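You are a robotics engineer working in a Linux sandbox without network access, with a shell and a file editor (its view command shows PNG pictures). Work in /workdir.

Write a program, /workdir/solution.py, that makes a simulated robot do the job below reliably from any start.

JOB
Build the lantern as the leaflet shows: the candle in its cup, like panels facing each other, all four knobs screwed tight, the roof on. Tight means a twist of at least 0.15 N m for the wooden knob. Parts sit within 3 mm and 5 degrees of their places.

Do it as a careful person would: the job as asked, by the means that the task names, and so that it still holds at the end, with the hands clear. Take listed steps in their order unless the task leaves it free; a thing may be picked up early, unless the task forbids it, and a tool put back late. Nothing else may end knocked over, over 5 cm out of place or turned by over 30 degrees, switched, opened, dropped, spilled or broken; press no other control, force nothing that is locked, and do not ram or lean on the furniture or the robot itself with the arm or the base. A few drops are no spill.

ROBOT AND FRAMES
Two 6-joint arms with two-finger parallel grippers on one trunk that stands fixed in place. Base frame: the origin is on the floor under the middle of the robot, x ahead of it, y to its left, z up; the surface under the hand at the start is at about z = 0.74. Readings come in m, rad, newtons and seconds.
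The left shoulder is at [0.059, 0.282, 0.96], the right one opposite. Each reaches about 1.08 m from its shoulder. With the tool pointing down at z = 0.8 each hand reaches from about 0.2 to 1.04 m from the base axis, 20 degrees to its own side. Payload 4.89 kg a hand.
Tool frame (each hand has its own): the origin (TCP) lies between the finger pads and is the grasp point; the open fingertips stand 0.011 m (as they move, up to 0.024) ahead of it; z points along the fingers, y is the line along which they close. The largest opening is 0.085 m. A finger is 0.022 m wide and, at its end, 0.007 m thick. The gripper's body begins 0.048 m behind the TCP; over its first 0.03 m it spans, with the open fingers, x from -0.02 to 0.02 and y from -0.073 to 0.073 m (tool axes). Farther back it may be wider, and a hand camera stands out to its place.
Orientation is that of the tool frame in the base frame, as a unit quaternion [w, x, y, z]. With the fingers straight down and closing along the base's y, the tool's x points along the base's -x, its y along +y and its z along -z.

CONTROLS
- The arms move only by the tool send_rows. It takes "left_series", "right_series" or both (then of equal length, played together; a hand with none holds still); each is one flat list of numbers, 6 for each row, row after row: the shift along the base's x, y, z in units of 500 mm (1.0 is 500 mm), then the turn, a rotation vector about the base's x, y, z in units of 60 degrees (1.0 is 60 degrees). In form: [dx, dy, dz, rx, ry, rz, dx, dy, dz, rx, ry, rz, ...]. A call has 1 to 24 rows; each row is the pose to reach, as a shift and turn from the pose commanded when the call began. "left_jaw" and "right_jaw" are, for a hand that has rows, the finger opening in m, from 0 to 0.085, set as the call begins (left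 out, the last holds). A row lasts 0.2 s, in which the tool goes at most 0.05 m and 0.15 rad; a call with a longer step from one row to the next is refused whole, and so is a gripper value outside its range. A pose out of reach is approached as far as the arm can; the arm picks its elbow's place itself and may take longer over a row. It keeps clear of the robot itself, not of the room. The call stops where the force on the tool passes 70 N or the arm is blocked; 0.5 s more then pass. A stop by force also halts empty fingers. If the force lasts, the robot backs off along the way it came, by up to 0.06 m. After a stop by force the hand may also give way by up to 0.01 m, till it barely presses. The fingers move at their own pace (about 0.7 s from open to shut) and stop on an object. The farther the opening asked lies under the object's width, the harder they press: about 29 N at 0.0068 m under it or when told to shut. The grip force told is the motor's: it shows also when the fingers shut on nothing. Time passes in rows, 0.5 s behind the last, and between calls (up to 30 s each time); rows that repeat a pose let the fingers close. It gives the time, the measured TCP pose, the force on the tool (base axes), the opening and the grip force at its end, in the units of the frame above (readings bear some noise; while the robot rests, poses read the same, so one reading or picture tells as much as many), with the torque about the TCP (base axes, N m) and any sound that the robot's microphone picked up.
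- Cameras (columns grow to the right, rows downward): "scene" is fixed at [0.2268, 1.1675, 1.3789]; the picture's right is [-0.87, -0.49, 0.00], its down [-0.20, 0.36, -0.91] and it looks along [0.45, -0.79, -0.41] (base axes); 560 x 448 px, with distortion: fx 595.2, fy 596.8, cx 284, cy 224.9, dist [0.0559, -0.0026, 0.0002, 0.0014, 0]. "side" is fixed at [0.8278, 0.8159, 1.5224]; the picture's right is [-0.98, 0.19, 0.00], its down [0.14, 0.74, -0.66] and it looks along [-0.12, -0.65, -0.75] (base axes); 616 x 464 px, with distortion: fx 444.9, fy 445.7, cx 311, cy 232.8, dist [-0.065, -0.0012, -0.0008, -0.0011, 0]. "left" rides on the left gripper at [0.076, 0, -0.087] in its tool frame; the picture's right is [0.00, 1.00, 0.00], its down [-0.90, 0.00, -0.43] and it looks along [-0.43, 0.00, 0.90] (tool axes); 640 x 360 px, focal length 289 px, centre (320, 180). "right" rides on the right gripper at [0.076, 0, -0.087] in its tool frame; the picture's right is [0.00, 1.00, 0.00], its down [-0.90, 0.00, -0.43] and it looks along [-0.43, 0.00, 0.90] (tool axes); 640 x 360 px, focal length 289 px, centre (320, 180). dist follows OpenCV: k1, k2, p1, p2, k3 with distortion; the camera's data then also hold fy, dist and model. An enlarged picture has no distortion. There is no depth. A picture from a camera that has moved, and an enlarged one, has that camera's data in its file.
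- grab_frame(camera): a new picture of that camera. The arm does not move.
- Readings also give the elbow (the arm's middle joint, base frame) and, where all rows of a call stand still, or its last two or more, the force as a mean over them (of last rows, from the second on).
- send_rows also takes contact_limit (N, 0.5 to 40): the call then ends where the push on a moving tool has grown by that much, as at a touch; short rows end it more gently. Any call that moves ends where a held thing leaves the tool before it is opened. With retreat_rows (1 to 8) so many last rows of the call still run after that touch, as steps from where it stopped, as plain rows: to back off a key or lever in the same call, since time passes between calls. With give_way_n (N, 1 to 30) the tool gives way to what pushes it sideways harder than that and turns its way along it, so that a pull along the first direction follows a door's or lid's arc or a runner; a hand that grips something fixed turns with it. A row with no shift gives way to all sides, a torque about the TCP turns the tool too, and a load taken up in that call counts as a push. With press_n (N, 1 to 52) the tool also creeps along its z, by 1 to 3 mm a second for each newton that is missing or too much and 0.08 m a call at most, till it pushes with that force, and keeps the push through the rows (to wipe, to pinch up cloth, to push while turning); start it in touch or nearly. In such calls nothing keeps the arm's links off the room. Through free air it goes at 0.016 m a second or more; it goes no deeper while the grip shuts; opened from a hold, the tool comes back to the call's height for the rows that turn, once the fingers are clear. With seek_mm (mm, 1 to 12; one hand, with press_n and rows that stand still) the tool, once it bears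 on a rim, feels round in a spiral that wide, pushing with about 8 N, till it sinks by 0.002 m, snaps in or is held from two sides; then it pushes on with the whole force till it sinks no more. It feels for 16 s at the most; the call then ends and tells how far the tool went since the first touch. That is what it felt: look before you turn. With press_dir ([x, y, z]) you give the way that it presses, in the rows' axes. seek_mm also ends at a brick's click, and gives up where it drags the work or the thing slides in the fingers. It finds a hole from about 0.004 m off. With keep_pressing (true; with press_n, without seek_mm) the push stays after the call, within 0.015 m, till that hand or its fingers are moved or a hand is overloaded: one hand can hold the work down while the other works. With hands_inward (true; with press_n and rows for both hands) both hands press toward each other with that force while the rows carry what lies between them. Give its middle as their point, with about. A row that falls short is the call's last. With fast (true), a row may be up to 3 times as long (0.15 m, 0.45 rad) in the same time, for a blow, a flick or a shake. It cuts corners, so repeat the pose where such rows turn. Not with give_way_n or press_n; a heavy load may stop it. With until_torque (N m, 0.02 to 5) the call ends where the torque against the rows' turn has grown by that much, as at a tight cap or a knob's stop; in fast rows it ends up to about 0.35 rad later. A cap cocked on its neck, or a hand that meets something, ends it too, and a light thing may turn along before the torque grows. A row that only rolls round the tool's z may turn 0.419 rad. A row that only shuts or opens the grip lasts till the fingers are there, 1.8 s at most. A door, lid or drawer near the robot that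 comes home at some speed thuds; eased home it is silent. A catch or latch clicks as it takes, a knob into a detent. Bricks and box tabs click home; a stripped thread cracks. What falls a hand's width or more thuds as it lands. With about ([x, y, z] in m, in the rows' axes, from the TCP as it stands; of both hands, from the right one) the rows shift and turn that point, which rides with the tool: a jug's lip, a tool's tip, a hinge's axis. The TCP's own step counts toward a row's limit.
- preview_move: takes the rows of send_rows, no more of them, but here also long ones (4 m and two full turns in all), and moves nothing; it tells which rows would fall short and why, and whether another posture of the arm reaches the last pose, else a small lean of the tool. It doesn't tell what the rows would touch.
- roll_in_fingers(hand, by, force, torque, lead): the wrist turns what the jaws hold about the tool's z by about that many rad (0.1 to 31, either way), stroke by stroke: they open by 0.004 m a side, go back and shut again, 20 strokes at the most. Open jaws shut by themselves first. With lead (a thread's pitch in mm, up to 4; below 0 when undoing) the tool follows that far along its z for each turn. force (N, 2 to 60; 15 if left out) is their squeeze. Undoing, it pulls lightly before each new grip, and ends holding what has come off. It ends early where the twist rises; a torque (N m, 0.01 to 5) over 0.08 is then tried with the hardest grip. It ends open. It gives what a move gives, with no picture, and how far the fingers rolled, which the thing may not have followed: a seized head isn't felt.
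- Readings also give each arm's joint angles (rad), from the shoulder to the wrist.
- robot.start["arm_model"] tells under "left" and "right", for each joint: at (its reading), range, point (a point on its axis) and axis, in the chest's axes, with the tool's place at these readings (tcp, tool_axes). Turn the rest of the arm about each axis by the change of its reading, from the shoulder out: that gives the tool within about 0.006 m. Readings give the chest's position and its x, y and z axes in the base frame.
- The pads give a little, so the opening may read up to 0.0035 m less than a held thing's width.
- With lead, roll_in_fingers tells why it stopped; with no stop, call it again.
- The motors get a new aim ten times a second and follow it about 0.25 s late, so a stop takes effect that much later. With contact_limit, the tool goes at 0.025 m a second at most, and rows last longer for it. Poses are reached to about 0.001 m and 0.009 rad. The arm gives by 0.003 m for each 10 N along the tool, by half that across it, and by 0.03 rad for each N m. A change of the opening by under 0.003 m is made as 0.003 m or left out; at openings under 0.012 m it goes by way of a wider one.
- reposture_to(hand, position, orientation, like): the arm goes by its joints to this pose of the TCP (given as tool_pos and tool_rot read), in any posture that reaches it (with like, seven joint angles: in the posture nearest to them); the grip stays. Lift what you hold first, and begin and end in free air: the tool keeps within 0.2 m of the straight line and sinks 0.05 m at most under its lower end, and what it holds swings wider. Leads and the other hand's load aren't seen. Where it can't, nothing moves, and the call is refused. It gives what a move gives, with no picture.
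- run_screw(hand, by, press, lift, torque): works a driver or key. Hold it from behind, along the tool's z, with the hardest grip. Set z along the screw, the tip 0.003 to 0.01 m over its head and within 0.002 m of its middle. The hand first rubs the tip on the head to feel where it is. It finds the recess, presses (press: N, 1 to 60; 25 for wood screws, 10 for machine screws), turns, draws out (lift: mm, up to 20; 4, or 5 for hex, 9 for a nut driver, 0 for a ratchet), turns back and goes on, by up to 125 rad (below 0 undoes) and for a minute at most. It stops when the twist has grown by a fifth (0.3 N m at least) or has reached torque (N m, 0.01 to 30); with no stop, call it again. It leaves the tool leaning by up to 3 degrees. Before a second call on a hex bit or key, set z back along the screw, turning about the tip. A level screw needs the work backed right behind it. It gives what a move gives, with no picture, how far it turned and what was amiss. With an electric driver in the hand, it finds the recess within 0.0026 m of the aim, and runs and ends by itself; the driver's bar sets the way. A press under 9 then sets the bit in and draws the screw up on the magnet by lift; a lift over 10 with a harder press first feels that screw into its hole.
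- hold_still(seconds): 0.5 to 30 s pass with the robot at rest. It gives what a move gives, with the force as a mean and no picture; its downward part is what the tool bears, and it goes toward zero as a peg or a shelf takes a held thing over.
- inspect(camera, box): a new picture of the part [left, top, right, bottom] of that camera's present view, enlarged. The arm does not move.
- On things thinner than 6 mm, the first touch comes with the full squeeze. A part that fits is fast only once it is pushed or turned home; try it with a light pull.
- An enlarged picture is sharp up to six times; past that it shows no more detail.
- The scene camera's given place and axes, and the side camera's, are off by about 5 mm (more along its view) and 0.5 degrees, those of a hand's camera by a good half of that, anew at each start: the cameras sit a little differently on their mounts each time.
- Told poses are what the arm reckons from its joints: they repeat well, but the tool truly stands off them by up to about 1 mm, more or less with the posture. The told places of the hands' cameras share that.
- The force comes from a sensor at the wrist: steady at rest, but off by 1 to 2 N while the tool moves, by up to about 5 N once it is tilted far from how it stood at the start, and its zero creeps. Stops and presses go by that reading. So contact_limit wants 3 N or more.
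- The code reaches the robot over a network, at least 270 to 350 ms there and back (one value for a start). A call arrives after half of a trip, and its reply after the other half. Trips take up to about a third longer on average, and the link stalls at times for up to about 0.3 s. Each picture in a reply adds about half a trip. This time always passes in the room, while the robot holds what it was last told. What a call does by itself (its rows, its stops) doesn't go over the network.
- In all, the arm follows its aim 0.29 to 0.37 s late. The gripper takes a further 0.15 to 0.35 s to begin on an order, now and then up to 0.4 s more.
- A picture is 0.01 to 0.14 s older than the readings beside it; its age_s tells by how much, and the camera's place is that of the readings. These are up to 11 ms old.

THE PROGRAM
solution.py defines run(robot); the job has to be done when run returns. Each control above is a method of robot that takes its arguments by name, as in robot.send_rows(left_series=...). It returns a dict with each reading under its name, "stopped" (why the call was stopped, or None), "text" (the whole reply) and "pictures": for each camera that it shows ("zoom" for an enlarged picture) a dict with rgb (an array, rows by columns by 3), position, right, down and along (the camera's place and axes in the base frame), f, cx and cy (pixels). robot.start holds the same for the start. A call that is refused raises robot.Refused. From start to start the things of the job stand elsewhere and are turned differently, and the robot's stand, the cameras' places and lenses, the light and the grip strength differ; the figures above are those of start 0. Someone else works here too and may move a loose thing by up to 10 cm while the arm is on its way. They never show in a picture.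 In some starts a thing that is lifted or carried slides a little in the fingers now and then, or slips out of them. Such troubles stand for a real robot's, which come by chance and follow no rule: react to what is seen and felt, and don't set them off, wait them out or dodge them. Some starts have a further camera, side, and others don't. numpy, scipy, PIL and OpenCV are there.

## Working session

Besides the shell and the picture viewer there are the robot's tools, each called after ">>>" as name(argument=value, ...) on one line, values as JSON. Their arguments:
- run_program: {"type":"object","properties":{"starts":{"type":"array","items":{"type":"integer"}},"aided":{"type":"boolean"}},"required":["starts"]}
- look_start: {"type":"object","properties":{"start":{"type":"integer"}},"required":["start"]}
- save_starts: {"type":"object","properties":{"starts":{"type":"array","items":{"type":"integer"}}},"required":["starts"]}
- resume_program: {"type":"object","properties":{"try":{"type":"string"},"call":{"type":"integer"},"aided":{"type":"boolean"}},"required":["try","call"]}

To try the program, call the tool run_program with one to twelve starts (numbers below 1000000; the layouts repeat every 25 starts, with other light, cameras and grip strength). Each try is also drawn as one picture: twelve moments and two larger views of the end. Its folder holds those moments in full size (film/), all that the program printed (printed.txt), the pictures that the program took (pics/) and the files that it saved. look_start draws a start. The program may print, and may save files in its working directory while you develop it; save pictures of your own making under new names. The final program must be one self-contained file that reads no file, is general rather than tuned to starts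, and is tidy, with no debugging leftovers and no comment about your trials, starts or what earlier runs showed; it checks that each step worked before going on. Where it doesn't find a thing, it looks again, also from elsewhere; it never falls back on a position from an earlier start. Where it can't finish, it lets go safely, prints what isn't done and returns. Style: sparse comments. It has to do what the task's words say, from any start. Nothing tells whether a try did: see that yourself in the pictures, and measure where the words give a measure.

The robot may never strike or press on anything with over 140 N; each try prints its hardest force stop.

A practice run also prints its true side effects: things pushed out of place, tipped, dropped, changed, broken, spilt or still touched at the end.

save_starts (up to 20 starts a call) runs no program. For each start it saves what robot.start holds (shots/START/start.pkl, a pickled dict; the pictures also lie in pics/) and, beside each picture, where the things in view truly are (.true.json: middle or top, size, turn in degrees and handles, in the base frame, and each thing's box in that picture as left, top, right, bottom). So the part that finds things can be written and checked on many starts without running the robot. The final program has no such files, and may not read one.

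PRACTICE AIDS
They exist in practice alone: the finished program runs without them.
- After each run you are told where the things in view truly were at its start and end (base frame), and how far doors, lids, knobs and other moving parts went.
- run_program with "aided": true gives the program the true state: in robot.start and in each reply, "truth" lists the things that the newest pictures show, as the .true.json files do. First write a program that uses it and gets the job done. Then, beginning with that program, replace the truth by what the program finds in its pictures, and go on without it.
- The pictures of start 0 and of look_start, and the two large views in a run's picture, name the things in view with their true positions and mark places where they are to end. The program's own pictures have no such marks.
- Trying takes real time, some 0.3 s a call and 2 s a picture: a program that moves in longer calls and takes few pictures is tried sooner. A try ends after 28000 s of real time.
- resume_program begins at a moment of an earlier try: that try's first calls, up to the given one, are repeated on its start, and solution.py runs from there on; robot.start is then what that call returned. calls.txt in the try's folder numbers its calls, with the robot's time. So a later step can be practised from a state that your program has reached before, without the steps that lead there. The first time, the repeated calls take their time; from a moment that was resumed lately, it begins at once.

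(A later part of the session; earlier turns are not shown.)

```bash
cd /workdir && cat src/a_geometry.py src/b_parts.py
```

```text
"""Builds the lantern kit: cup, candle, posts, panels, top frame, knobs and roof."""
import collections
import contextlib
import copy
import functools
import itertools
import re

import cv2
import numpy as np
from scipy import ndimage
from scipy.spatial import ConvexHull
from scipy.spatial.transform import Rotation

MM = 0.001
DEG = np.pi / 180
TABLE = 0.74
HANDS = ("left", "right")
UP = np.array([0.0, 0.0, 1.0])


# ---------------------------------------------------------------- poses

def pose(position=(0, 0, 0), turn=(0, 0, 0)):
    T = np.eye(4)
    T[:3, :3] = Rotation.from_rotvec(turn).as_matrix()
    T[:3, 3] = position
    return T


def shift(x=0.0, y=0.0, z=0.0):
    T = np.eye(4)
    T[:3, 3] = x, y, z
    return T


def turn_about(axis, angle):
    i, j = (axis + 1) % 3, (axis + 2) % 3
    T = np.eye(4)
    T[i, i] = T[j, j] = np.cos(angle)
    T[j, i] = np.sin(angle)
    T[i, j] = -T[j, i]
    return T


def rot_x(angle):
    return turn_about(0, angle)


def rot_y(angle):
    return turn_about(1, angle)


def rot_z(angle):
    return turn_about(2, angle)


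def inv(T):
    out = np.eye(4)
    out[:3, :3] = T[:3, :3].T
    out[:3, 3] = -T[:3, :3].T @ T[:3, 3]
    return out


def apply(T, points):
    return np.asarray(points) @ T[:3, :3].T + T[:3, 3]


def offset(A, B):
    """Shift and turn that take A to B, in the axes both are given in."""
    return np.r_[B[:3, 3] - A[:3, 3], Rotation.from_matrix(B[:3, :3] @ A[:3, :3].T).as_rotvec()]


def moved(T, twist):
    out = pose(turn=twist[3:]) @ T
    out[:3, 3] = T[:3, 3] + twist[:3]
    return out


def raised(T, height):
    return shift(z=height) @ T


def heading(T):
    return np.arctan2(T[1, 0], T[0, 0])


def lean(T):
    return np.arccos(np.clip(T[2, 2], -1, 1))


def wrap(angle, period=2 * np.pi):
    return (angle + period / 2) % period - period / 2


def dot(a, b):
    return np.einsum("...i,...i", a, b)


def norm(v):
    return np.sqrt(dot(v, v))


# ---------------------------------------------------------------- shapes

def ring(radius, z, sides=32, at=(0, 0)):
    a = (np.arange(sides) + 0.5) * 2 * np.pi / sides
    return np.c_[at[0] + radius * np.cos(a), at[1] + radius * np.sin(a), np.full(sides, z)]


def square(side, z, at=(0, 0)):
    return ring(side / np.sqrt(2), z, 4, at)


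def box(xs, ys, zs):
    return np.array(list(itertools.product(xs, ys, zs)), float)


def loop(points):
    return list(zip(points, np.roll(points, -1, axis=0)))


def facets(*rings):
    """The edges of a faceted body through these rings."""
    return sum((loop(r) for r in rings), []) + [e for a, b in zip(rings, rings[1:]) for e in zip(a, b)]


def quarters(points):
    return [apply(rot_z(k * np.pi / 2), points) for k in range(4)]


def bounding_planes(vertices):
    planes = ConvexHull(vertices).equations
    return planes[np.unique(planes.round(6), axis=0, return_index=True)[1]]


class Shape:
    """A rigid part, given in mm: convex solids, crisp edges, and upright cones whose outline shows."""

    def __init__(self, solids, edges=(), cones=(), spacing=3.0, period=90):
        self.solids = [np.asarray(vertices, float) * MM for vertices in solids]
        self.cones = np.array(cones, float).reshape(-1, 6) * MM
        self.spacing = spacing * MM
        self.period = period * DEG
        planes = [bounding_planes(vertices) for vertices in self.solids]
        self.vertices, self.planes = np.vstack(self.solids), np.vstack(planes)
        self.first_vertices, self.first_planes = (np.cumsum([0] + [len(p) for p in parts[:-1]])
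                                                  for parts in (self.solids, planes))
        self.middle = (self.vertices.min(0) + self.vertices.max(0)) / 2
        self.radius = norm(self.vertices - self.middle).max()
        self.height = self.vertices[:, 2].max()
        self.points, self.tangents = self.sample(np.reshape(edges, (-1, 2, 3)) * MM)

    def sample(self, edges):
        """Evenly spaced points on these edges, and their tangents."""
        spans = edges[:, 1] - edges[:, 0]
        counts = (norm(spans) / self.spacing + 0.37).astype(int).clip(1)
        edge = np.repeat(np.arange(len(edges)), counts)
        shares = (np.arange(len(edge)) - (np.cumsum(counts) - counts)[edge] + 0.5) / counts[edge]
        return edges[edge, 0] + shares[:, None] * spans[edge], (spans / norm(spans)[:, None])[edge]

    def hides(self, eye, points, margin):
        """Which points the shape, grown by the margin, hides from the eye."""
        normals = self.planes[:, :3]
        rates = (normals @ (points - eye).T).astype(np.float32) + np.float32(1e-12)
        crossings = (margin - normals @ eye - self.planes[:, 3]).astype(np.float32)[:, None] / rates
        entries, exits = crossings * (rates < 0), np.where(rates > 0, crossings, 1)
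        hidden = np.zeros(len(points), bool)
        for a, b in itertools.pairwise([*self.first_planes, None]):
            hidden |= entries[a:b].max(0, initial=0) < exits[a:b].min(0, initial=1)
        return hidden

    def distance(self, points):
        return np.maximum.reduceat(points @ self.planes[:, :3].T + self.planes[:, 3], self.first_planes, -1).min(-1)

    def separations(self, other, T):
        """How far each solid of the other shape, at pose T, stays beyond a face of each of these."""
        heights = self.planes[:, :3] @ apply(T, other.vertices).T + self.planes[:, 3:]
        return np.maximum.reduceat(np.minimum.reduceat(heights, other.first_vertices, 1), self.first_planes, 0)

    def outline(self, eye):
        """Points and tangents of the edges that are seen from eye (in the shape's frame)."""
        points, tangents = self.points, self.tangents
        if len(self.cones):
            x, y, r0, z0, r1, z1 = self.cones.T
            cosines = (r0 + (r1 - r0) * (eye[2] - z0) / (z1 - z0)) / np.hypot(eye[0] - x, eye[1] - y).clip(1e-9)
            a = np.arctan2(eye[1] - y, eye[0] - x) + np.outer([-1, 1], np.arccos(cosines.clip(-1, 1)))
            ends = np.array([[x + r * np.cos(a), y + r * np.sin(a), z + 0 * a] for r, z in ((r0, z0), (r1, z1))])
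            flanks = self.sample(ends.transpose(2, 3, 0, 1)[:, np.abs(cosines) < 1].reshape(-1, 2, 3))
            points, tangents = np.vstack([points, flanks[0]]), np.vstack([tangents, flanks[1]])
        rays = points - eye
        seen = ~self.hides(eye, points, -0.1 * MM) & (dot(rays, tangents) ** 2 < 0.9775 * dot(rays, rays))
        return points[seen], tangents[seen]


def joined(bodies, period=90):
    """One shape of several upright ones, each given with its pose."""
    whole = Shape([apply(T, solid) / MM for shape, T in bodies for solid in shape.solids], period=period)
    whole.points = np.vstack([apply(T, shape.points) for shape, T in bodies])
    whole.tangents = np.vstack([shape.tangents @ T[:3, :3].T for shape, T in bodies])
    whole.cones = np.vstack([shape.cones + [T[0, 3], T[1, 3], 0, T[2, 3], 0, T[2, 3]] for shape, T in bodies])
    return whole


def gap(a, A, b, B):
    """A lower bound on the distance between two shapes."""
    T = inv(A) @ B
    rough = norm(apply(T, b.middle) - a.middle) - a.radius - b.radius
    return rough if rough > 0.03 else np.maximum(a.separations(b, T), b.separations(a, inv(T)).T).min()


def lowest(shape, T):
    return (shape.vertices @ T[2, :3]).min() + T[2, 3]


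def highest(shape, T):
    return (shape.vertices @ T[2, :3]).max() + T[2, 3]


def line(A, B, step=0.035, turn=0.11):
    """Poses on the straight way from A (left out) to B."""
    twist = offset(A, B)
    count = int(max(norm(twist[:3]) / step, norm(twist[3:]) / turn)) + 1
    return [moved(A, twist * (k + 1) / count) for k in range(count)]


def subdivided(poses, step, turn=0.11):
    """The way through these poses (the first left out) in short steps."""
    return [T for A, B in itertools.pairwise(poses) for T in line(A, B, step, turn)]


# ---------------------------------------------------------------- the gripper and the kit

MOUNT = shift(0.0763, 0, -0.0872) @ rot_y(-25.48 * DEG) @ rot_z(np.pi / 2)


def fingertip(opening):
    """How far the fingertips stand ahead of the tool's origin."""
    return np.sqrt(0.0572 ** 2 - (opening / 2 - 0.005) ** 2) - 0.0327


def finger_solids(opening_mm):
    y, tip = opening_mm / 2, fingertip(opening_mm * MM) / MM
    knuckle = 62 + 8 * (opening_mm / 85) ** 0.5
    finger = [box((-11, 11), (y, y + 7), (tip - 37.5, tip)),
              box((-8, 8), (y + 7, y + 13.5), (tip - 40, tip - 6)),
              np.vstack([box((-14, 14), (y + 3, y + 14), (tip - 39,)), box((-18, 18), (y + 2, y + 34), (tip - 48,)),
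                         box((-20, 20), (6, knuckle), (-62 - y / 2, -78 - y / 3))])]
    return finger + [v * [1, -1, 1] for v in finger]


@functools.cache
def fingers(opening_mm):
    return Shape(finger_solids(opening_mm))


@functools.cache
def gripper(opening_mm):
    """Fingers, palm, wrist and camera in the tool frame."""
    palm = np.vstack([box((-20, 20), (-20, 20), (-48,)), box((-20, 20), (-42, 42), (-75, -100))])
    wrist = np.vstack([ring(39, -99, 12), ring(41, -300, 12)])
    camera = np.vstack([box((64, 99), (-13, 13), (-82, -115)), box((36,), (-6, 6), (-115, -128))])
    return Shape(finger_solids(opening_mm) + [palm, wrist, camera, box((-56, -30), (-15, 15), (-82, -121))])


def make_pads():
    """The edges of the wide open finger pads that the hand's own camera sees."""
    a = np.linspace(0, np.pi / 2, 4)
    corner = np.c_[6.4 + 4.55 * np.cos(a), 0 * a, 5.45 + 4.55 * np.sin(a)]
    rim = np.vstack([(10.95, 0, -27.5), corner, corner[::-1] * [-1, 1, 1], (-10.95, 0, -14)])
    edges = []
    for side in (1, -1):
        face, inner, outer = (rim + [0, side * y, 0] for y in (42.92, 44.64, 49.72))
        edges += loop(face)[4:9] + [inner[:2], outer[:2], (inner[0], outer[0]), (inner[2], outer[2])]
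    return Shape([box((-20, 20), (-20, 20), (-200, -160))], edges, spacing=1.2)


PADS = make_pads()

RODS = square(108.2, 0)[:, :2]
BOARD, ROD_TOP, POST_LENGTH, PANEL_HEIGHT, FRAME_HEIGHT, RACK_DEPTH = 26.0, 150.0, 110.0, 105.0, 12.0, 18.0


def make_base():
    solids = [box((-80, 80), (-80, 80), (0, 2)), box((-78.2, 78.2), (-78.2, 78.2), (2, BOARD))]
    edges = facets(square(156.4, 2), square(156.4, BOARD)) + loop(square(159.4, 0)) + loop(ring(26.8, BOARD))
    cones = []
    for at in RODS:
        solids.append(np.vstack([ring(2.6, BOARD, 12, at), ring(2.6, ROD_TOP, 12, at)]))
        edges += loop(square(25.2, BOARD, at)) + loop(ring(2.3, ROD_TOP, 12, at)) + loop(ring(2.95, 143, 12, at))
        cones += [(*at, 2.6, BOARD, 2.6, 143), (*at, 2.95, 143, 2.95, 149)]
    return Shape(solids, edges, cones, spacing=4)


def make_cup():
    edges = loop(ring(26, 0)) + loop(ring(26, 18)) + loop(ring(23.2, 18))
    return Shape([np.vstack([ring(26, 0), ring(26, 18)])], edges, [(0, 0, 26, 0, 26, 18)], period=0)


def make_candle():
    solids = [np.vstack([ring(21, 0), ring(21, 58), ring(20, 59.2)]), np.vstack([ring(3, 59, 8), ring(1, 76, 8)])]
    return Shape(solids, loop(ring(21, 0)) + loop(ring(20, 59.2)), [(0, 0, 21, 0, 21, 58), (0, 0, 3.5, 66, 0.8, 76)],
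                 period=0)


def make_post():
    section = np.vstack(quarters([(12, -3.6, 0), (7, -3.6, 0), (7, 3.6, 0), (12, 3.6, 0), (12, 12, 0)]))
    solids = [box((-7, 7), (-7, 7), (0, POST_LENGTH))] + quarters(box((3.6, 12), (3.6, 12), (0, POST_LENGTH)))
    bores = loop(ring(3.67, 0, 16)) + loop(ring(3.67, POST_LENGTH, 16))
    return Shape(solids, facets(section, section + [0, 0, POST_LENGTH]) + bores, spacing=2.5)


def make_panel():
    half = np.array([(44.2, 0, 0), (46.5, 0, 2.3), (46.5, 0, PANEL_HEIGHT - 2.3), (44.2, 0, PANEL_HEIGHT)])
    layers = [np.vstack([half, half[::-1] * [-1, 1, 1]]) + [0, y, 0] for y in np.linspace(-3, 3, 9)]
    across = [edge for a, b in zip(layers[1:-2], layers[2:-1]) for edge in zip(a, b)]
    return Shape([np.vstack(layers[::8])], loop(layers[0]) + loop(layers[8]) + across, spacing=7, period=180)


def make_flat_panel(windows):
    """A panel as it shows when it lies on its face: its border, and the outlines of its windows."""
    plain = make_panel()
    border = [box(xs, (-3, 3), (0, PANEL_HEIGHT)) for xs in ((-46.5, -30), (30, 46.5))]
    border += [box((-30, 30), (-3, 3), zs) for zs in ((0, 12), (93, PANEL_HEIGHT))]
    edges = [(a, b) for window in windows for side in (1, -1)
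             for a, b in loop(np.array([(side * x, 3, z) for x, z in window])) if a[0] or b[0]]
    shape = Shape(border, edges, spacing=5, period=180)
    outer = np.abs(plain.tangents[:, 1]) < 0.5
    shape.points = np.vstack([shape.points, plain.points[outer]])
    shape.tangents = np.vstack([shape.tangents, plain.tangents[outer]])
    return shape


def make_frame():
    edges = facets(square(150, 0), square(150, FRAME_HEIGHT)) + facets(square(66, 0), square(66, FRAME_HEIGHT))
    edges += sum((loop(ring(3.65, FRAME_HEIGHT, 12, at)) for at in RODS), [])
    return Shape(quarters(box((33, 75), (-75, 75), (0, FRAME_HEIGHT))), edges, spacing=4)


def make_knob():
    rings = [ring(r, z, 8) for r, z in ((9.2, 0), (13.55, 4.4), (13.55, 19), (7, 26))]
    return Shape([np.vstack(rings)], facets(*rings), spacing=2, period=45)


def make_roof():
    rings = [square(76, 7), square(76, 11), square(22, 37)]
    finial = np.vstack([ring(11, 45), ring(11, 59), ring(7, 62)])
    return Shape([np.vstack(rings), finial, box((-32, 32), (-32, 32), (0, 7))], facets(*rings) + loop(ring(11, 45)),
                 [(0, 0, 11, 45, 11, 57), (0, 0, 6, 37, 6, 45)])


def make_rack():
    rings = [box((-84.5,), (-56, 56), (z,)).tolist() + box((84.5,), (56, -56), (z,)).tolist() for z in (0, 24)]
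    rings = np.array(rings)
    return Shape([np.vstack(rings), box((-107, 107), (-12, 12), (0, 6))], facets(*rings), spacing=4, period=180)


def make_leaflet():
    sheet = np.array([(-74, -210, 0), (-74, 210, 0), (74, 210, 257), (74, -210, 257)])
    return Shape([np.vstack([sheet, sheet[2:] * [1, 1, 0]])], loop(sheet), spacing=8, period=360)


class Kind:
    """A sort of thing. Its colour is given against the table's; its sites are poses whose y the jaws close along.

    The hand's camera has to stay sight (mm) away from its axis to tell how it is held. Tipped are the ways in which it
    may lie, the first with its top toward the robot. A kind with a role is another form of that kind."""

    def __init__(self, name, shape, colour, count=1, width=0.0, sites=(), bites=(), sight=0.0, tipped=(), role=None):
        self.name, self.shape, self.colour, self.count, self.width = name, shape, colour, count, width * MM
        self.role = role or self
        self.turns = np.array([rot_z(a) for a in np.arange(0, 6.28, shape.period or 15 * DEG)])
        self.upright = [(np.eye(4), shape.period)] * (role is None)
        self.tipped = [(self.resting(T), shape.period if T[2, 2] < -0.9 else 2 * np.pi) for T in tipped]
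        grasps, costs = [], []
        for turn, (rank, site), flip, tilt, (shallow, bite) in itertools.product(
                self.turns, enumerate(sites), (0, np.pi), np.arange(48) * 7.5 * DEG, enumerate(bites)):
            grasp = turn @ site @ rot_y(tilt) @ rot_z(flip) @ shift(z=bite * MM - fingertip(self.width))
            if norm((grasp @ MOUNT)[:2, 3]) >= sight * MM:
                grasps.append(grasp)
                costs.append(0.1 * rank + 0.3 * shallow)
        single = np.unique(np.round(grasps, 4) + 0.0, axis=0, return_index=True)[1]
        self.grasps, self.costs = np.array(grasps)[single], np.array(costs)[single]

    def resting(self, T):
        x, y, _ = apply(T, self.shape.middle)
        return shift(-x, -y, -lowest(self.shape, T)) @ T


def site(x=0.0, y=0.0, z=0.0):
    return shift(x * MM, y * MM, z * MM)


ON_SIDE = rot_y(-np.pi / 2)
LEAFLET = Kind("leaflet", make_leaflet(), (0.0, -0.13, -0.02))
RACK = Kind("rack", make_rack(), None)
BASE = Kind("base", make_base(), (-0.79, 0.17, -0.04), 1, 5.3,
            [site(*RODS[0], 128) @ rot_z(turn * DEG) for turn in (45, 75, 15, 135, 105, -15)], [18])
CUP = Kind("cup", make_cup(), (-0.35, -0.2, -0.03), 1, 52, [site(z=10)], [4.5, 2, -0.5])
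CANDLE = Kind("candle", make_candle(), (0.04, 0.03, 0.01), 1, 42, [site(z=42)], [13, 6], tipped=[ON_SIDE])
POST = Kind("post", make_post(), (-0.19, -0.07, -0.02), 4, 24, [site(z=94)], [14, 7, 3], tipped=[ON_SIDE])
PANELS = [Kind(name, make_panel(), colour, 2, 6, [site(x, 0, 96) for x in (0, 18, -18)], [12, 6], 70)
          for name, colour in (("arched panel", (-1.1, -0.1, -0.03)), ("crossed panel", (-0.68, -0.03, 0.12)))]
ARCHED, CROSSED = PANELS
ARCHES = [[(3, 12), (30, 12), (30, 45), (3, 45)], [(3, 51), (30, 51), (25, 67.5), (15, 82), (3, 91)]]
CROSS = [[(30, 19), (30, 86), (5.3, 52.5)], [(24.7, 93), (0, 59.5), (0, 93)], [(24.7, 12), (0, 45.5), (0, 12)]]
FLAT = {kind: Kind(kind.name, make_flat_panel(windows), colour, 2, 16.5, [site(38.25, 0, z) @ rot_z(np.pi / 2)],
                   [1.5, -2, -5.5, -8.5], tipped=[ON_SIDE @ rot_z(-np.pi / 2)], role=kind)
        for kind, windows, colour, z in ((ARCHED, ARCHES, (-0.8, -0.15, -0.03), 29),
                                         (CROSSED, CROSS, (-0.3, -0.09, 0.13), 52.5))}
FRAME = Kind("top frame", make_frame(), (-0.65, 0.2, -0.04), 1, 42, [site(x, 54, 6) for x in (0, 10, -10)],
             [4.4, 3, 1.5, 0, -1.5])
KNOB = Kind("knob", make_knob(), (-0.06, 0.2, 0.03), 4, 25,
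            [site(z=12) @ rot_x(turn * DEG) for turn in (0, 90, 22, -22, 68, -68, 45, -45)] + [site(z=12) @ rot_z(22 * DEG)],
            [8.5, 5, 2], tipped=[ON_SIDE, rot_y(np.pi)])
ROOF = Kind("roof", make_roof(), (-0.2, -0.17, -0.03), 1, 22,
            [site(z=54) @ rot_z(turn * DEG) for turn in (0, 15, -15, 30, -30, 45)], [11, 7, 4])
SLOTS = [site(x, 0, 6) @ rot_z(np.pi / 2) for x in (-63, -21, 21, 63)]
FULL_RACK = Kind("rack", joined([(RACK.shape, np.eye(4))] + [(ARCHED.shape, slot) for slot in SLOTS], 180), None)
```

```bash
cd /workdir && cat src/c_vision.py src/d_search.py
```

```text
# ---------------------------------------------------------------- pictures and model fitting

MOUNT_SPREAD = np.array([3 * MM] * 3 + [0.3 * DEG] * 3)
RESTING = np.array([0.02, 0.02, 0.001, 0.002, 0.002, 0.3])
PERCHED = np.array([0.02, 0.02, 0.004, 0.06, 0.06, 0.3])


def tint(rgb):
    return np.log(rgb + 12)


class View:
    """A hand camera's picture, with the tool's pose and the camera's true place on the tool."""

    def __init__(self, picture, mount, opening):
        told = np.eye(4)
        told[:3, :3] = Rotation.from_matrix(np.c_[picture["right"], picture["down"], picture["along"]]).as_matrix()
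        told[:3, 3] = picture["position"]
        self.tool = told @ inv(MOUNT)
        self.mount = mount
        self.fingers = fingers(round(max(opening, 0) / MM))
        self.f = picture["f"]
        self.centre = np.array([picture["cx"], picture["cy"]]) - 0.5
        self.size = np.array(picture["rgb"].shape[1::-1])
        image = cv2.GaussianBlur(picture["rgb"].astype(np.float32), (0, 0), 0.8)
        self.image = (256 * image).astype(np.uint16)
        self.edges, self.noise = self.find_edges(image)

    @property
    def camera(self):
        return self.tool @ self.mount

    def in_tool(self):
        """The same picture, with the tool's frame for the world."""
        view = copy.copy(self)
        view.tool = np.eye(4)
        return view

    def project(self, points):
        q = apply(inv(self.camera), points)
        return q[..., :2] / np.maximum(q[..., 2:], 1e-4) * self.f + self.centre

    def scale(self, point):
        """Pixels to the metre at this point."""
        return self.f / max(apply(inv(self.camera), point)[2], 0.02)

    def shows(self, pixels, border=3):
        return (pixels > border).all(-1) & (pixels < self.size - 1 - border).all(-1)

    def read(self, pixels):
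        grid = pixels.reshape(len(pixels), -1, 2).astype(np.float32)
        out = np.vstack([cv2.remap(self.image, grid[k:k + 30000], None, cv2.INTER_LINEAR, borderMode=cv2.BORDER_REPLICATE)
                         for k in range(0, len(grid), 30000)])
        return out.reshape(*pixels.shape[:-1], 3) / np.float32(256)

    def find_edges(self, image):
        """Thin edges as unit vectors of twice their normal's angle, and the noise in the gradient."""
        gx, gy = (cv2.Sobel(image, cv2.CV_32F, *d, scale=1 / 8) for d in ((1, 0), (0, 1)))
        double = np.dstack([dot(gx, gx) - dot(gy, gy), 2 * dot(gx, gy)])
        power = norm(double) + 1e-6
        noise = max(1.0, 3 * float(np.sqrt(np.quantile(power[::4, ::4], 0.3))))
        angle = np.arctan2(double[..., 1], double[..., 0]) / 2
        x, y = np.meshgrid(*(np.arange(n, dtype=np.float32) for n in self.size))
        ridge = np.ones(power.shape, bool)
        for s in (-1, 1):
            ridge &= power >= cv2.remap(power, x + s * np.cos(angle), y + s * np.sin(angle), cv2.INTER_LINEAR)
        return (double * (127 * ridge / (power + 4 * noise ** 2))[..., None]).round().astype(np.int8), noise

    def free_of_gripper(self):
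        free = np.ones(self.image.shape[:2], np.uint8)
        for solid in self.fingers.solids:
            corners = self.project(apply(self.tool, solid)).clip(-2e4, 2e4)
            cv2.fillConvexPoly(free, cv2.convexHull(corners.astype(np.int32)), 0)
        return cv2.erode(free, np.ones((2 * int(self.f / 100) + 1,) * 2, np.uint8))

    def bare(self):
        """The pixels that show empty table top, and the table's colour."""
        colours = tint(cv2.GaussianBlur(self.image / np.float32(256), (0, 0), 0.8))
        slope = np.sqrt(sum(cv2.Sobel(colours, cv2.CV_32F, *d, scale=1 / 8) ** 2 for d in ((1, 0), (0, 1))).mean(2))
        smooth = (slope < max(0.012, 4 * np.quantile(slope[::4, ::4], 0.1))) * self.free_of_gripper
        count, labels, stats, _ = cv2.connectedComponentsWithStats(cv2.erode(smooth, np.ones((3, 3))), connectivity=4)
        pixels = self.project(grid(0.5, 0.01) * [0.4, 1, 1] + [0.85, 0, TABLE])
        x, y = pixels[self.shows(pixels)].astype(int).T
        votes = np.bincount(labels[y, x], minlength=count) * (np.arange(count) > 0)
        table = np.median(colours[labels == votes.argmax()][::7], axis=0)
        bare = np.zeros(count, np.uint8)
        for label in np.flatnonzero((stats[:, 4] > 1500) & (votes > 0)):
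            bare[label] = np.std(np.median(colours[labels == label][::7], axis=0) - table) < 0.02
        return bare[labels], table

    def lookup(self, mask, points):
        pixels = self.project(points)
        x, y = np.moveaxis(np.round(pixels).clip(0, self.size - 1).astype(int), -1, 0)
        return self.shows(pixels) & (mask[y, x] > 0)

    def normals(self, points, tangents):
        along = self.project(points + 1e-4 * tangents) - self.project(points)
        return along[:, ::-1] * [1, -1] / np.maximum(norm(along), 1e-9)[:, None]

    def nearest_edges(self, pixels, normals, reach):
        """Distance along each normal to the best edge, and how clear that edge is (0 to 1)."""
        steps = np.arange(-2 * np.ceil(reach) - 3, 2 * np.ceil(reach) + 4) / 2
        tangents = normals[:, ::-1] * [1, -1]
        grid = (pixels[:, None, None] + steps[:, None, None] * normals[:, None, None]
                + np.arange(-2, 3)[:, None] * tangents[:, None, None])
        profile = self.read(grid).mean(2)
        slope = norm(profile[:, 2:] - profile[:, :-2])
        before, here, after = slope[:, :-2], slope[:, 1:-1], slope[:, 2:]
        steps = steps[2:-2]
        merit = (here >= after) * (here > before) * here / (here + 6 * self.noise) * np.exp(-(steps / reach) ** 2)
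        best = np.arange(len(pixels)), merit.argmax(1)
        before, here, after = before[best], here[best], after[best]
        distance = steps[best[1]] + 0.25 * ((before - after) / np.minimum(before - 2 * here + after, -1e-6)).clip(-1, 1)
        return distance, (merit[best] > 0) * here ** 2 / (here ** 2 + (1.5 * self.noise) ** 2)


@functools.lru_cache(20)
def edge_field(view, blur, masked):
    """A view's edges spread over some pixels, in bytes about 128; the third channel tells where the picture counts."""
    free = view.free_of_gripper.copy() if masked else np.ones_like(view.free_of_gripper)
    free[[0, -1]] = free[:, [0, -1]] = 0
    spread = cv2.GaussianBlur((view.edges * free[..., None]).astype(np.float32), (0, 0), blur) * float(2.5 * blur / 127)
    return (np.dstack([spread * (free / np.maximum(norm(spread), 1))[..., None], free]) * 127 + 128.5).astype(np.uint8)


def in_line(eye, middle, radius, others):
    """Those of the others that may come between the eye and a ball."""
    if not others:
        return []
    sight, toward = middle - eye, np.array([apply(T, shape.middle) for shape, T in others]) - eye
    shares = (toward @ sight / (sight @ sight)).clip(0, 1)
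    misses = 0.8 * norm(toward - np.outer(shares, sight)) - radius * shares
    return [body for body, miss in zip(others, misses) if miss < body[0].radius]


def visible_outline(view, shape, T, others):
    eye = view.camera[:3, 3]
    points, tangents = shape.outline(apply(inv(T), eye))
    world = apply(T, points)
    seen = view.shows(view.project(world))
    for other, P in in_line(eye, apply(T, shape.middle), shape.radius, others + [(view.fingers, view.tool)] * (shape is not PADS)):
        back = inv(P)
        seen[seen] = ~other.hides(apply(back, eye), apply(back, world[seen]), 0.7 * MM)
    return points[seen], tangents[seen]


def edge_support(view, points, tangents, shifts, blur, masked):
    """Summed edge response, and the number of points that count, for each shift of an outline."""
    field = edge_field(view, 2 ** (round(2 * np.log2(max(blur, 0.8))) / 2), masked)
    nx, ny = view.normals(points + shifts.mean(0), tangents).T.astype(np.float32)
    back = inv(view.camera)
    a, b = apply(back, points).astype(np.float32), (shifts @ back[:3, :3].T).astype(np.float32)
    zoom = np.float32(view.f) / np.maximum(a[:, 2] + b[:, 2:], np.float32(0.01))
    u, v = ((a[:, k] + b[:, k:k + 1]) * zoom + np.float32(view.centre[k]) for k in (0, 1))
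    found = cv2.remap(field, u, v, cv2.INTER_LINEAR, borderValue=(128, 128, 128)) - np.float32(128)
    return (found[..., 0] @ (nx * nx - ny * ny) + found[..., 1] @ (2 * nx * ny)) / 127, found[..., 2].sum(1) / 127


def best_guess(views, shape, guesses, shifts, step, others, masked=True):
    """Of all the guessed poses, each under all the shifts, the one that most edges agree with, and its merit."""
    best, most = guesses[0], -np.inf
    for T in guesses:
        support, count = np.zeros(len(shifts)), np.zeros(len(shifts))
        for view in views:
            points, tangents = visible_outline(view, shape, T, others)
            if len(points) > 4:
                thin = slice(None, None, 1 + len(points) // 300)
                s, n = edge_support(view, apply(T, points[thin]), tangents[thin] @ T[:3, :3].T, shifts,
                                    0.6 * step * view.scale(apply(T, shape.middle)), masked)
                support += s
                count += n
        merit = support / np.maximum(count, max(0.7 * count.max(), 0.2 * min(len(shape.points), 300) * len(views)))
        if merit.max() > most:
            best, most = shift(*shifts[merit.argmax()]) @ T, merit.max()
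    return best, most


def grid(reach, step, a=(1, 0, 0), b=(0, 1, 0)):
    ticks = np.arange(-round(reach / step), round(reach / step) + 1) * step
    return (ticks[:, None, None] * np.asarray(a) + ticks[:, None] * np.asarray(b)).reshape(-1, 3)


class Matches:
    """Edge points of a shape, each with the line in the picture that it was found on."""

    def __init__(self, view, shape, T, others, reach):
        self.view = view
        self.points, tangents = visible_outline(view, shape, T, others)
        if not len(self.points):
            return
        world = apply(T, self.points)
        pixels = view.project(world)
        self.normals = view.normals(world, tangents @ T[:3, :3].T)
        reach = max(2.0, reach * view.scale(world.mean(0)))
        distance, self.clear = view.nearest_edges(pixels, self.normals, reach)
        self.lines = (pixels * self.normals).sum(1) + distance
        self.width = reach / 2

    def equations(self, T):
        """Residuals (pixels), their weights, and their change with the point's place."""
        camera = self.view.camera
        world = apply(T, self.points)
        q = apply(inv(camera), world)
        residual = self.lines - (self.view.project(world) * self.normals).sum(1)
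        slope = np.c_[self.normals, -(self.normals * q[:, :2]).sum(1) / q[:, 2]] * self.view.f / q[:, 2:]
        return residual, self.clear / (1 + (residual / self.width) ** 2) ** 2, slope @ camera[:3, :3].T, world


class Fit:
    """A shape's pose, fitted to the edges in some views; quality is the share of its edges found."""

    def __init__(self, views, shape, T, spread=RESTING, others=(), reach=1.5 * MM, prior=None):
        prior = T if prior is None else prior
        stiffness = np.diag(spread ** -2.0)
        stiffness[3:, 3:] += (not shape.period) * 1e6 * np.outer(T[:3, 2], T[:3, 2])
        self.pose, self.quality, self.count = T, 0.0, 0
        for share in (1, 0.7, 0.45, 0.3, 0.2):
            self.matches = [m for m in (Matches(v, shape, self.pose, list(others), share * reach) for v in views)
                            if len(m.points)]
            if not self.matches:
                return
            for _ in range(3):
                A, b = stiffness.copy(), stiffness @ offset(self.pose, prior)
                for match in self.matches:
                    residual, weight, slope, world = match.equations(self.pose)
                    J = np.c_[slope, np.cross(world - self.pose[:3, 3], slope)]
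                    A += J.T @ (J * weight[:, None]) / 2
                    b += J.T @ (weight * residual) / 2
                self.pose = moved(self.pose, np.linalg.solve(A, b))
        for match in self.matches:
            match.trust = match.equations(self.pose)[1]
        weights = np.concatenate([m.trust for m in self.matches])
        self.quality, self.count = weights.mean(), len(weights)


def locate(views, shape, T, reach, swing, others=(), spread=RESTING):
    """Fits a shape that lies within reach (m) and swing (rad) of pose T, at that height."""
    others = list(others)
    step = max(reach / 14, 0.6 * MM, 0.8 / max(v.scale(T[:3, 3]) for v in views))
    while True:
        width = max(norm(shape.vertices[:, :2]).max(), shape.radius * np.sin(lean(T)))
        turns = round(swing * width / step / 1.5)
        guesses = [moved(T, [0, 0, 0, 0, 0, a]) for a in np.arange(-turns, turns + 1) * swing / max(turns, 1)]
        T = best_guess(views, shape, guesses, grid(reach, step), step, others)[0]
        if step <= 1.5 * MM:
            return Fit(views, shape, T, spread, others, 1.5 * step + 0.5 * MM)
        reach, swing, step = 2 * step, min(swing, 3 * step / width), max(step / 3, 1.2 * MM)


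def calibrate(mount, groups):
    """Corrects a camera's mount (in place) from groups of fits; each group saw one thing at rest."""
    poses = [fits[0].pose for fits, _, _ in groups]
    size = 6 + 6 * len(groups)
    for width in (30, 10, 4, 2, 1.5, 1.5):
        A, b = np.zeros((size, size)), np.zeros(size)
        A[:6, :6] = np.diag(MOUNT_SPREAD ** -2.0)
        b[:6] = A[:6, :6] @ offset(mount, MOUNT)
        for k, (fits, prior, spread) in enumerate(groups):
            own = np.arange(6 + 6 * k, 12 + 6 * k)
            A[own, own] = spread ** -2.0
            b[own] = spread ** -2.0 * offset(poses[k], prior)
            both = np.r_[0:6, own]
            for fit in fits:
                for match in fit.matches:
                    residual, _, slope, world = match.equations(poses[k])
                    weight = match.trust / (1 + (residual / width) ** 2) * 30 / max(match.trust.sum(), 30)
                    tool, eye = match.view.tool[:3, :3], match.view.camera[:3, 3]
                    J = np.c_[-slope @ tool, -np.cross(world - eye, slope) @ tool,
                              slope, np.cross(world - poses[k][:3, 3], slope)]
                    A[np.ix_(both, both)] += J.T @ (J * weight[:, None])
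                    b[both] += J.T @ (weight * residual)
        change = np.linalg.solve(A, b)
        mount[:] = moved(mount, change[:6])
        poses = [moved(T, change[6 + 6 * k:12 + 6 * k]) for k, T in enumerate(poses)]
    return poses


def fit_pads(views):
    """Finds the open pads in the hand's own pictures, as a group for calibrate."""
    views = [v.in_tool() for v in views]
    spread = np.array([3 * MM] * 3 + [0.3 * DEG] * 3)
    guesses = [best_guess(views, PADS, [shift(z=z)], grid(13 * MM, 0.6 * MM), 0.6 * MM, [], masked=False)[0]
               for z in np.arange(-12, 13, 1.5) * MM]
    best = max((Fit(views, PADS, T, spread, reach=0.8 * MM) for T in guesses), key=lambda fit: fit.quality)
    return [Fit(views, PADS, best.pose, spread, reach=0.6 * MM)], np.eye(4), np.array([0.1 * MM] * 3 + [0.002] * 3)


# ---------------------------------------------------------------- finding things

CELL = 3 * MM
CELLS = np.dstack(np.meshgrid(np.arange(0.45, 1.35, CELL), np.arange(-0.9, 0.9, CELL), [TABLE], indexing="ij"))
TINT_AXES = np.array([[1, 1, 1], [3, 0, -3], [-1.5, 3, -1.5]]) / 3
TINT_SPREAD = np.array([0.35, 0.07, 0.04])
TILTS = [pose(turn=turn) for turn in np.vstack([np.zeros(3), ring(9 * DEG, 0, 6), ring(18 * DEG, 0, 12)])]
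CUBE = box(*[(0, -1, 1)] * 3)


def likeness(view, kind, rgb):
    if kind.colour is None:
        return 1.0
    return np.exp(-0.5 * norm(((tint(rgb) - view.bare[1]) @ TINT_AXES.T - kind.colour) / TINT_SPREAD) ** 2)


def colour_match(views, kind, T, others):
    """How well the colour inside a shape's outline suits its kind (0 to 1)."""
    shape, shares = kind.role.shape, []
    for view in views:
        points = visible_outline(view, shape, T, others)[0]
        if len(points) > 10:
            pixels = view.project(apply(T, shape.middle + 0.8 * (points - shape.middle)))
            shares.append(likeness(view, kind, np.median(view.read(pixels), axis=0)))
    return np.median(shares) if shares else 0.0


def score(views, kind, fit, others):
    """How surely a fit shows a thing of this kind, from its edges and its colour."""
    shown = min(1, fit.count / (0.6 * len(kind.shape.points)))
    return fit.quality * shown * np.sqrt(colour_match(views, kind, fit.pose, others))


def footprint(shape, T):
    """The bounding lines of a shape's shadow on the table."""
    return ConvexHull(apply(T, shape.vertices)[:, :2]).equations


def outside(lines, points):
    return (points[..., :2] @ lines[:, :2].T + lines[:, 2]).max(-1)


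def clear_views(views, point, others, most=5):
    """The nearest views in which nothing hides this point."""
    def clear(view):
        eye = view.camera[:3, 3]
        return view.lookup(view.free_of_gripper, point) and not any(
            shape.hides(apply(inv(T), eye), apply(inv(T), [point]), 0)[0] for shape, T in in_line(eye, point, 0, others))

    return list(itertools.islice(filter(clear, sorted(views, key=lambda view: -view.scale(point))), most))


class Survey:
    """Views of the whole table, where in them it is bare, and for each kind what may be one, with its score."""

    def __init__(self, views):
        self.views = views
        self.candidates = collections.defaultdict(list)
        bare = sum(v.lookup(v.bare[0], CELLS).astype(int) for v in views)
        rows, columns = (np.flatnonzero((bare >= 2).sum(axis) > 0.15 / CELL) for axis in (1, 0))
        self.corners = CELLS[rows[0], columns[0], :2] - 4 * MM, CELLS[rows[-1], columns[-1], :2] + 4 * MM
        self.room = ndimage.distance_transform_edt(bare == 0) * CELL
        self.room[((CELLS[..., :2] < self.corners[0]) | (CELLS[..., :2] > self.corners[1])).any(-1)] = 0

    def spots(self, kind, rest, stride, others):
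        """The cells where a thing may lie: not bare, not taken by another, and of its colour."""
        inner = -footprint(kind.shape, rest)[:, 2].max()
        spots = CELLS[::stride, ::stride][self.room[::stride, ::stride] > 0.8 * inner]
        for other in others:
            spots = spots[outside(footprint(*other), spots) > 0.5 * inner]
        if len(spots) and stride == 1:
            middles = spots + apply(rest, kind.shape.middle)
            suits = [likeness(v, kind, v.read(v.project(middles))) * v.lookup(v.free_of_gripper, middles)
                     for v in self.views]
            spots = spots[np.sort(suits, axis=0)[-2] > 0.3]
        return spots

    def search(self, kind, rests, others, tries):
        """The best fits of a kind in any of these resting poses; each has a score from edges and colour."""
        shape, guesses = kind.shape, []
        for rest, period in rests:
            width = norm(apply(rest, shape.vertices)[:, :2]).max()
            stride = 1 + (width > 0.08) + (width > 0.2)
            spots = self.spots(kind, rest, stride, others)
            tiles = np.floor(spots[:, :2] / (0.04 * stride)) @ [1000, 1]
            turns = np.linspace(0, period, 1 + int(period * width / (1.6 * stride * CELL)), endpoint=False)
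            for tile in np.unique(tiles):
                middle = spots[tiles == tile].mean(0)
                near = clear_views(self.views, middle + apply(rest, shape.middle), others)
                if len(near) > 1:
                    poses = [shift(*middle) @ rot_z(turn) @ rest for turn in turns]
                    T, merit = best_guess(near, shape, poses, spots[tiles == tile] - middle, stride * CELL, others)
                    guesses.append((merit * np.sqrt(colour_match(near, kind, T, others)), T, near,
                                    1.5 * stride * CELL / width * (period > 0)))
        fits = []
        for _, T, near, swing in sorted(guesses, key=lambda guess: -guess[0]):
            if len(fits) < tries and not any(fit.score > 0.4 and gap(shape, T, shape, fit.pose) < -3 * MM for fit in fits):
                if kind is LEAFLET:
                    near, along = self.views, np.outer(np.arange(-0.2, 0.2, 0.004), T[:3, 1])
                    T = best_guess(near, shape, [locate(near, shape, T, 6 * MM, swing).pose], along, 0.006, [])[0]
                fits.append(locate(near, shape, T, 4 * MM, swing, others))
                fits[-1].score = score(near, kind, fits[-1], others)
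        return fits

    def search_near(self, kind, place, others, tries=12):
        """The best fits of a kind round a place, where it may lean on other things or lie on top of them."""
        shape, guesses, fits = kind.shape, [], []
        tops = {round(apply(T, solid)[:, 2].max(), 2) for body, T in others for solid in body.solids
                if outside(footprint(body, T), place) < 0.09 and body is not LEAFLET.shape}
        step = np.clip(shape.radius / 12, 3 * MM, 6 * MM)
        for level in tops | {TABLE}:
            middle = np.r_[place[:2], level]
            views = clear_views(self.views, middle + 0.02 * UP, others, 4) or clear_views(self.views, middle, [], 4)
            for (rest, period), tilt in itertools.product(kind.upright + kind.tipped, TILTS[:1 + 18 * (step > 3 * MM)]):
                width = norm(apply(rest, shape.vertices)[:, :2]).max()
                turns = np.linspace(0, period, 1 + int(period * width / (2.2 * step)), endpoint=False)
                poses = [shift(*middle) @ kind.resting(tilt @ rot_z(turn) @ rest) for turn in turns]
                T, merit = best_guess(views, shape, poses, grid(0.06, step), step, [])
                if all(gap(shape, T, *body) > -8 * MM for body in others):
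                    guesses.append((merit * np.sqrt(colour_match(views, kind, T, others)), T))
        for _, T in sorted(guesses, key=lambda guess: -guess[0])[:tries]:
            views = clear_views(self.views, apply(T, shape.middle), others) or clear_views(self.views, T[:3, 3], [])
            for share in (0.7, 0.4, 0.25):
                about = shift(*apply(T, shape.middle))
                poses = [about @ pose(turn=share * 1.5 * step / shape.radius * turn) @ inv(about) @ T for turn in CUBE]
                T = best_guess(views, shape, poses, share * step * box(*[range(-2, 3)] * 3), share * step, others)[0]
            fits.append(Fit(views, shape, T, PERCHED, others, 2.5 * MM))
            fits[-1].score = score(views, kind, fits[-1], others)
        return fits
```

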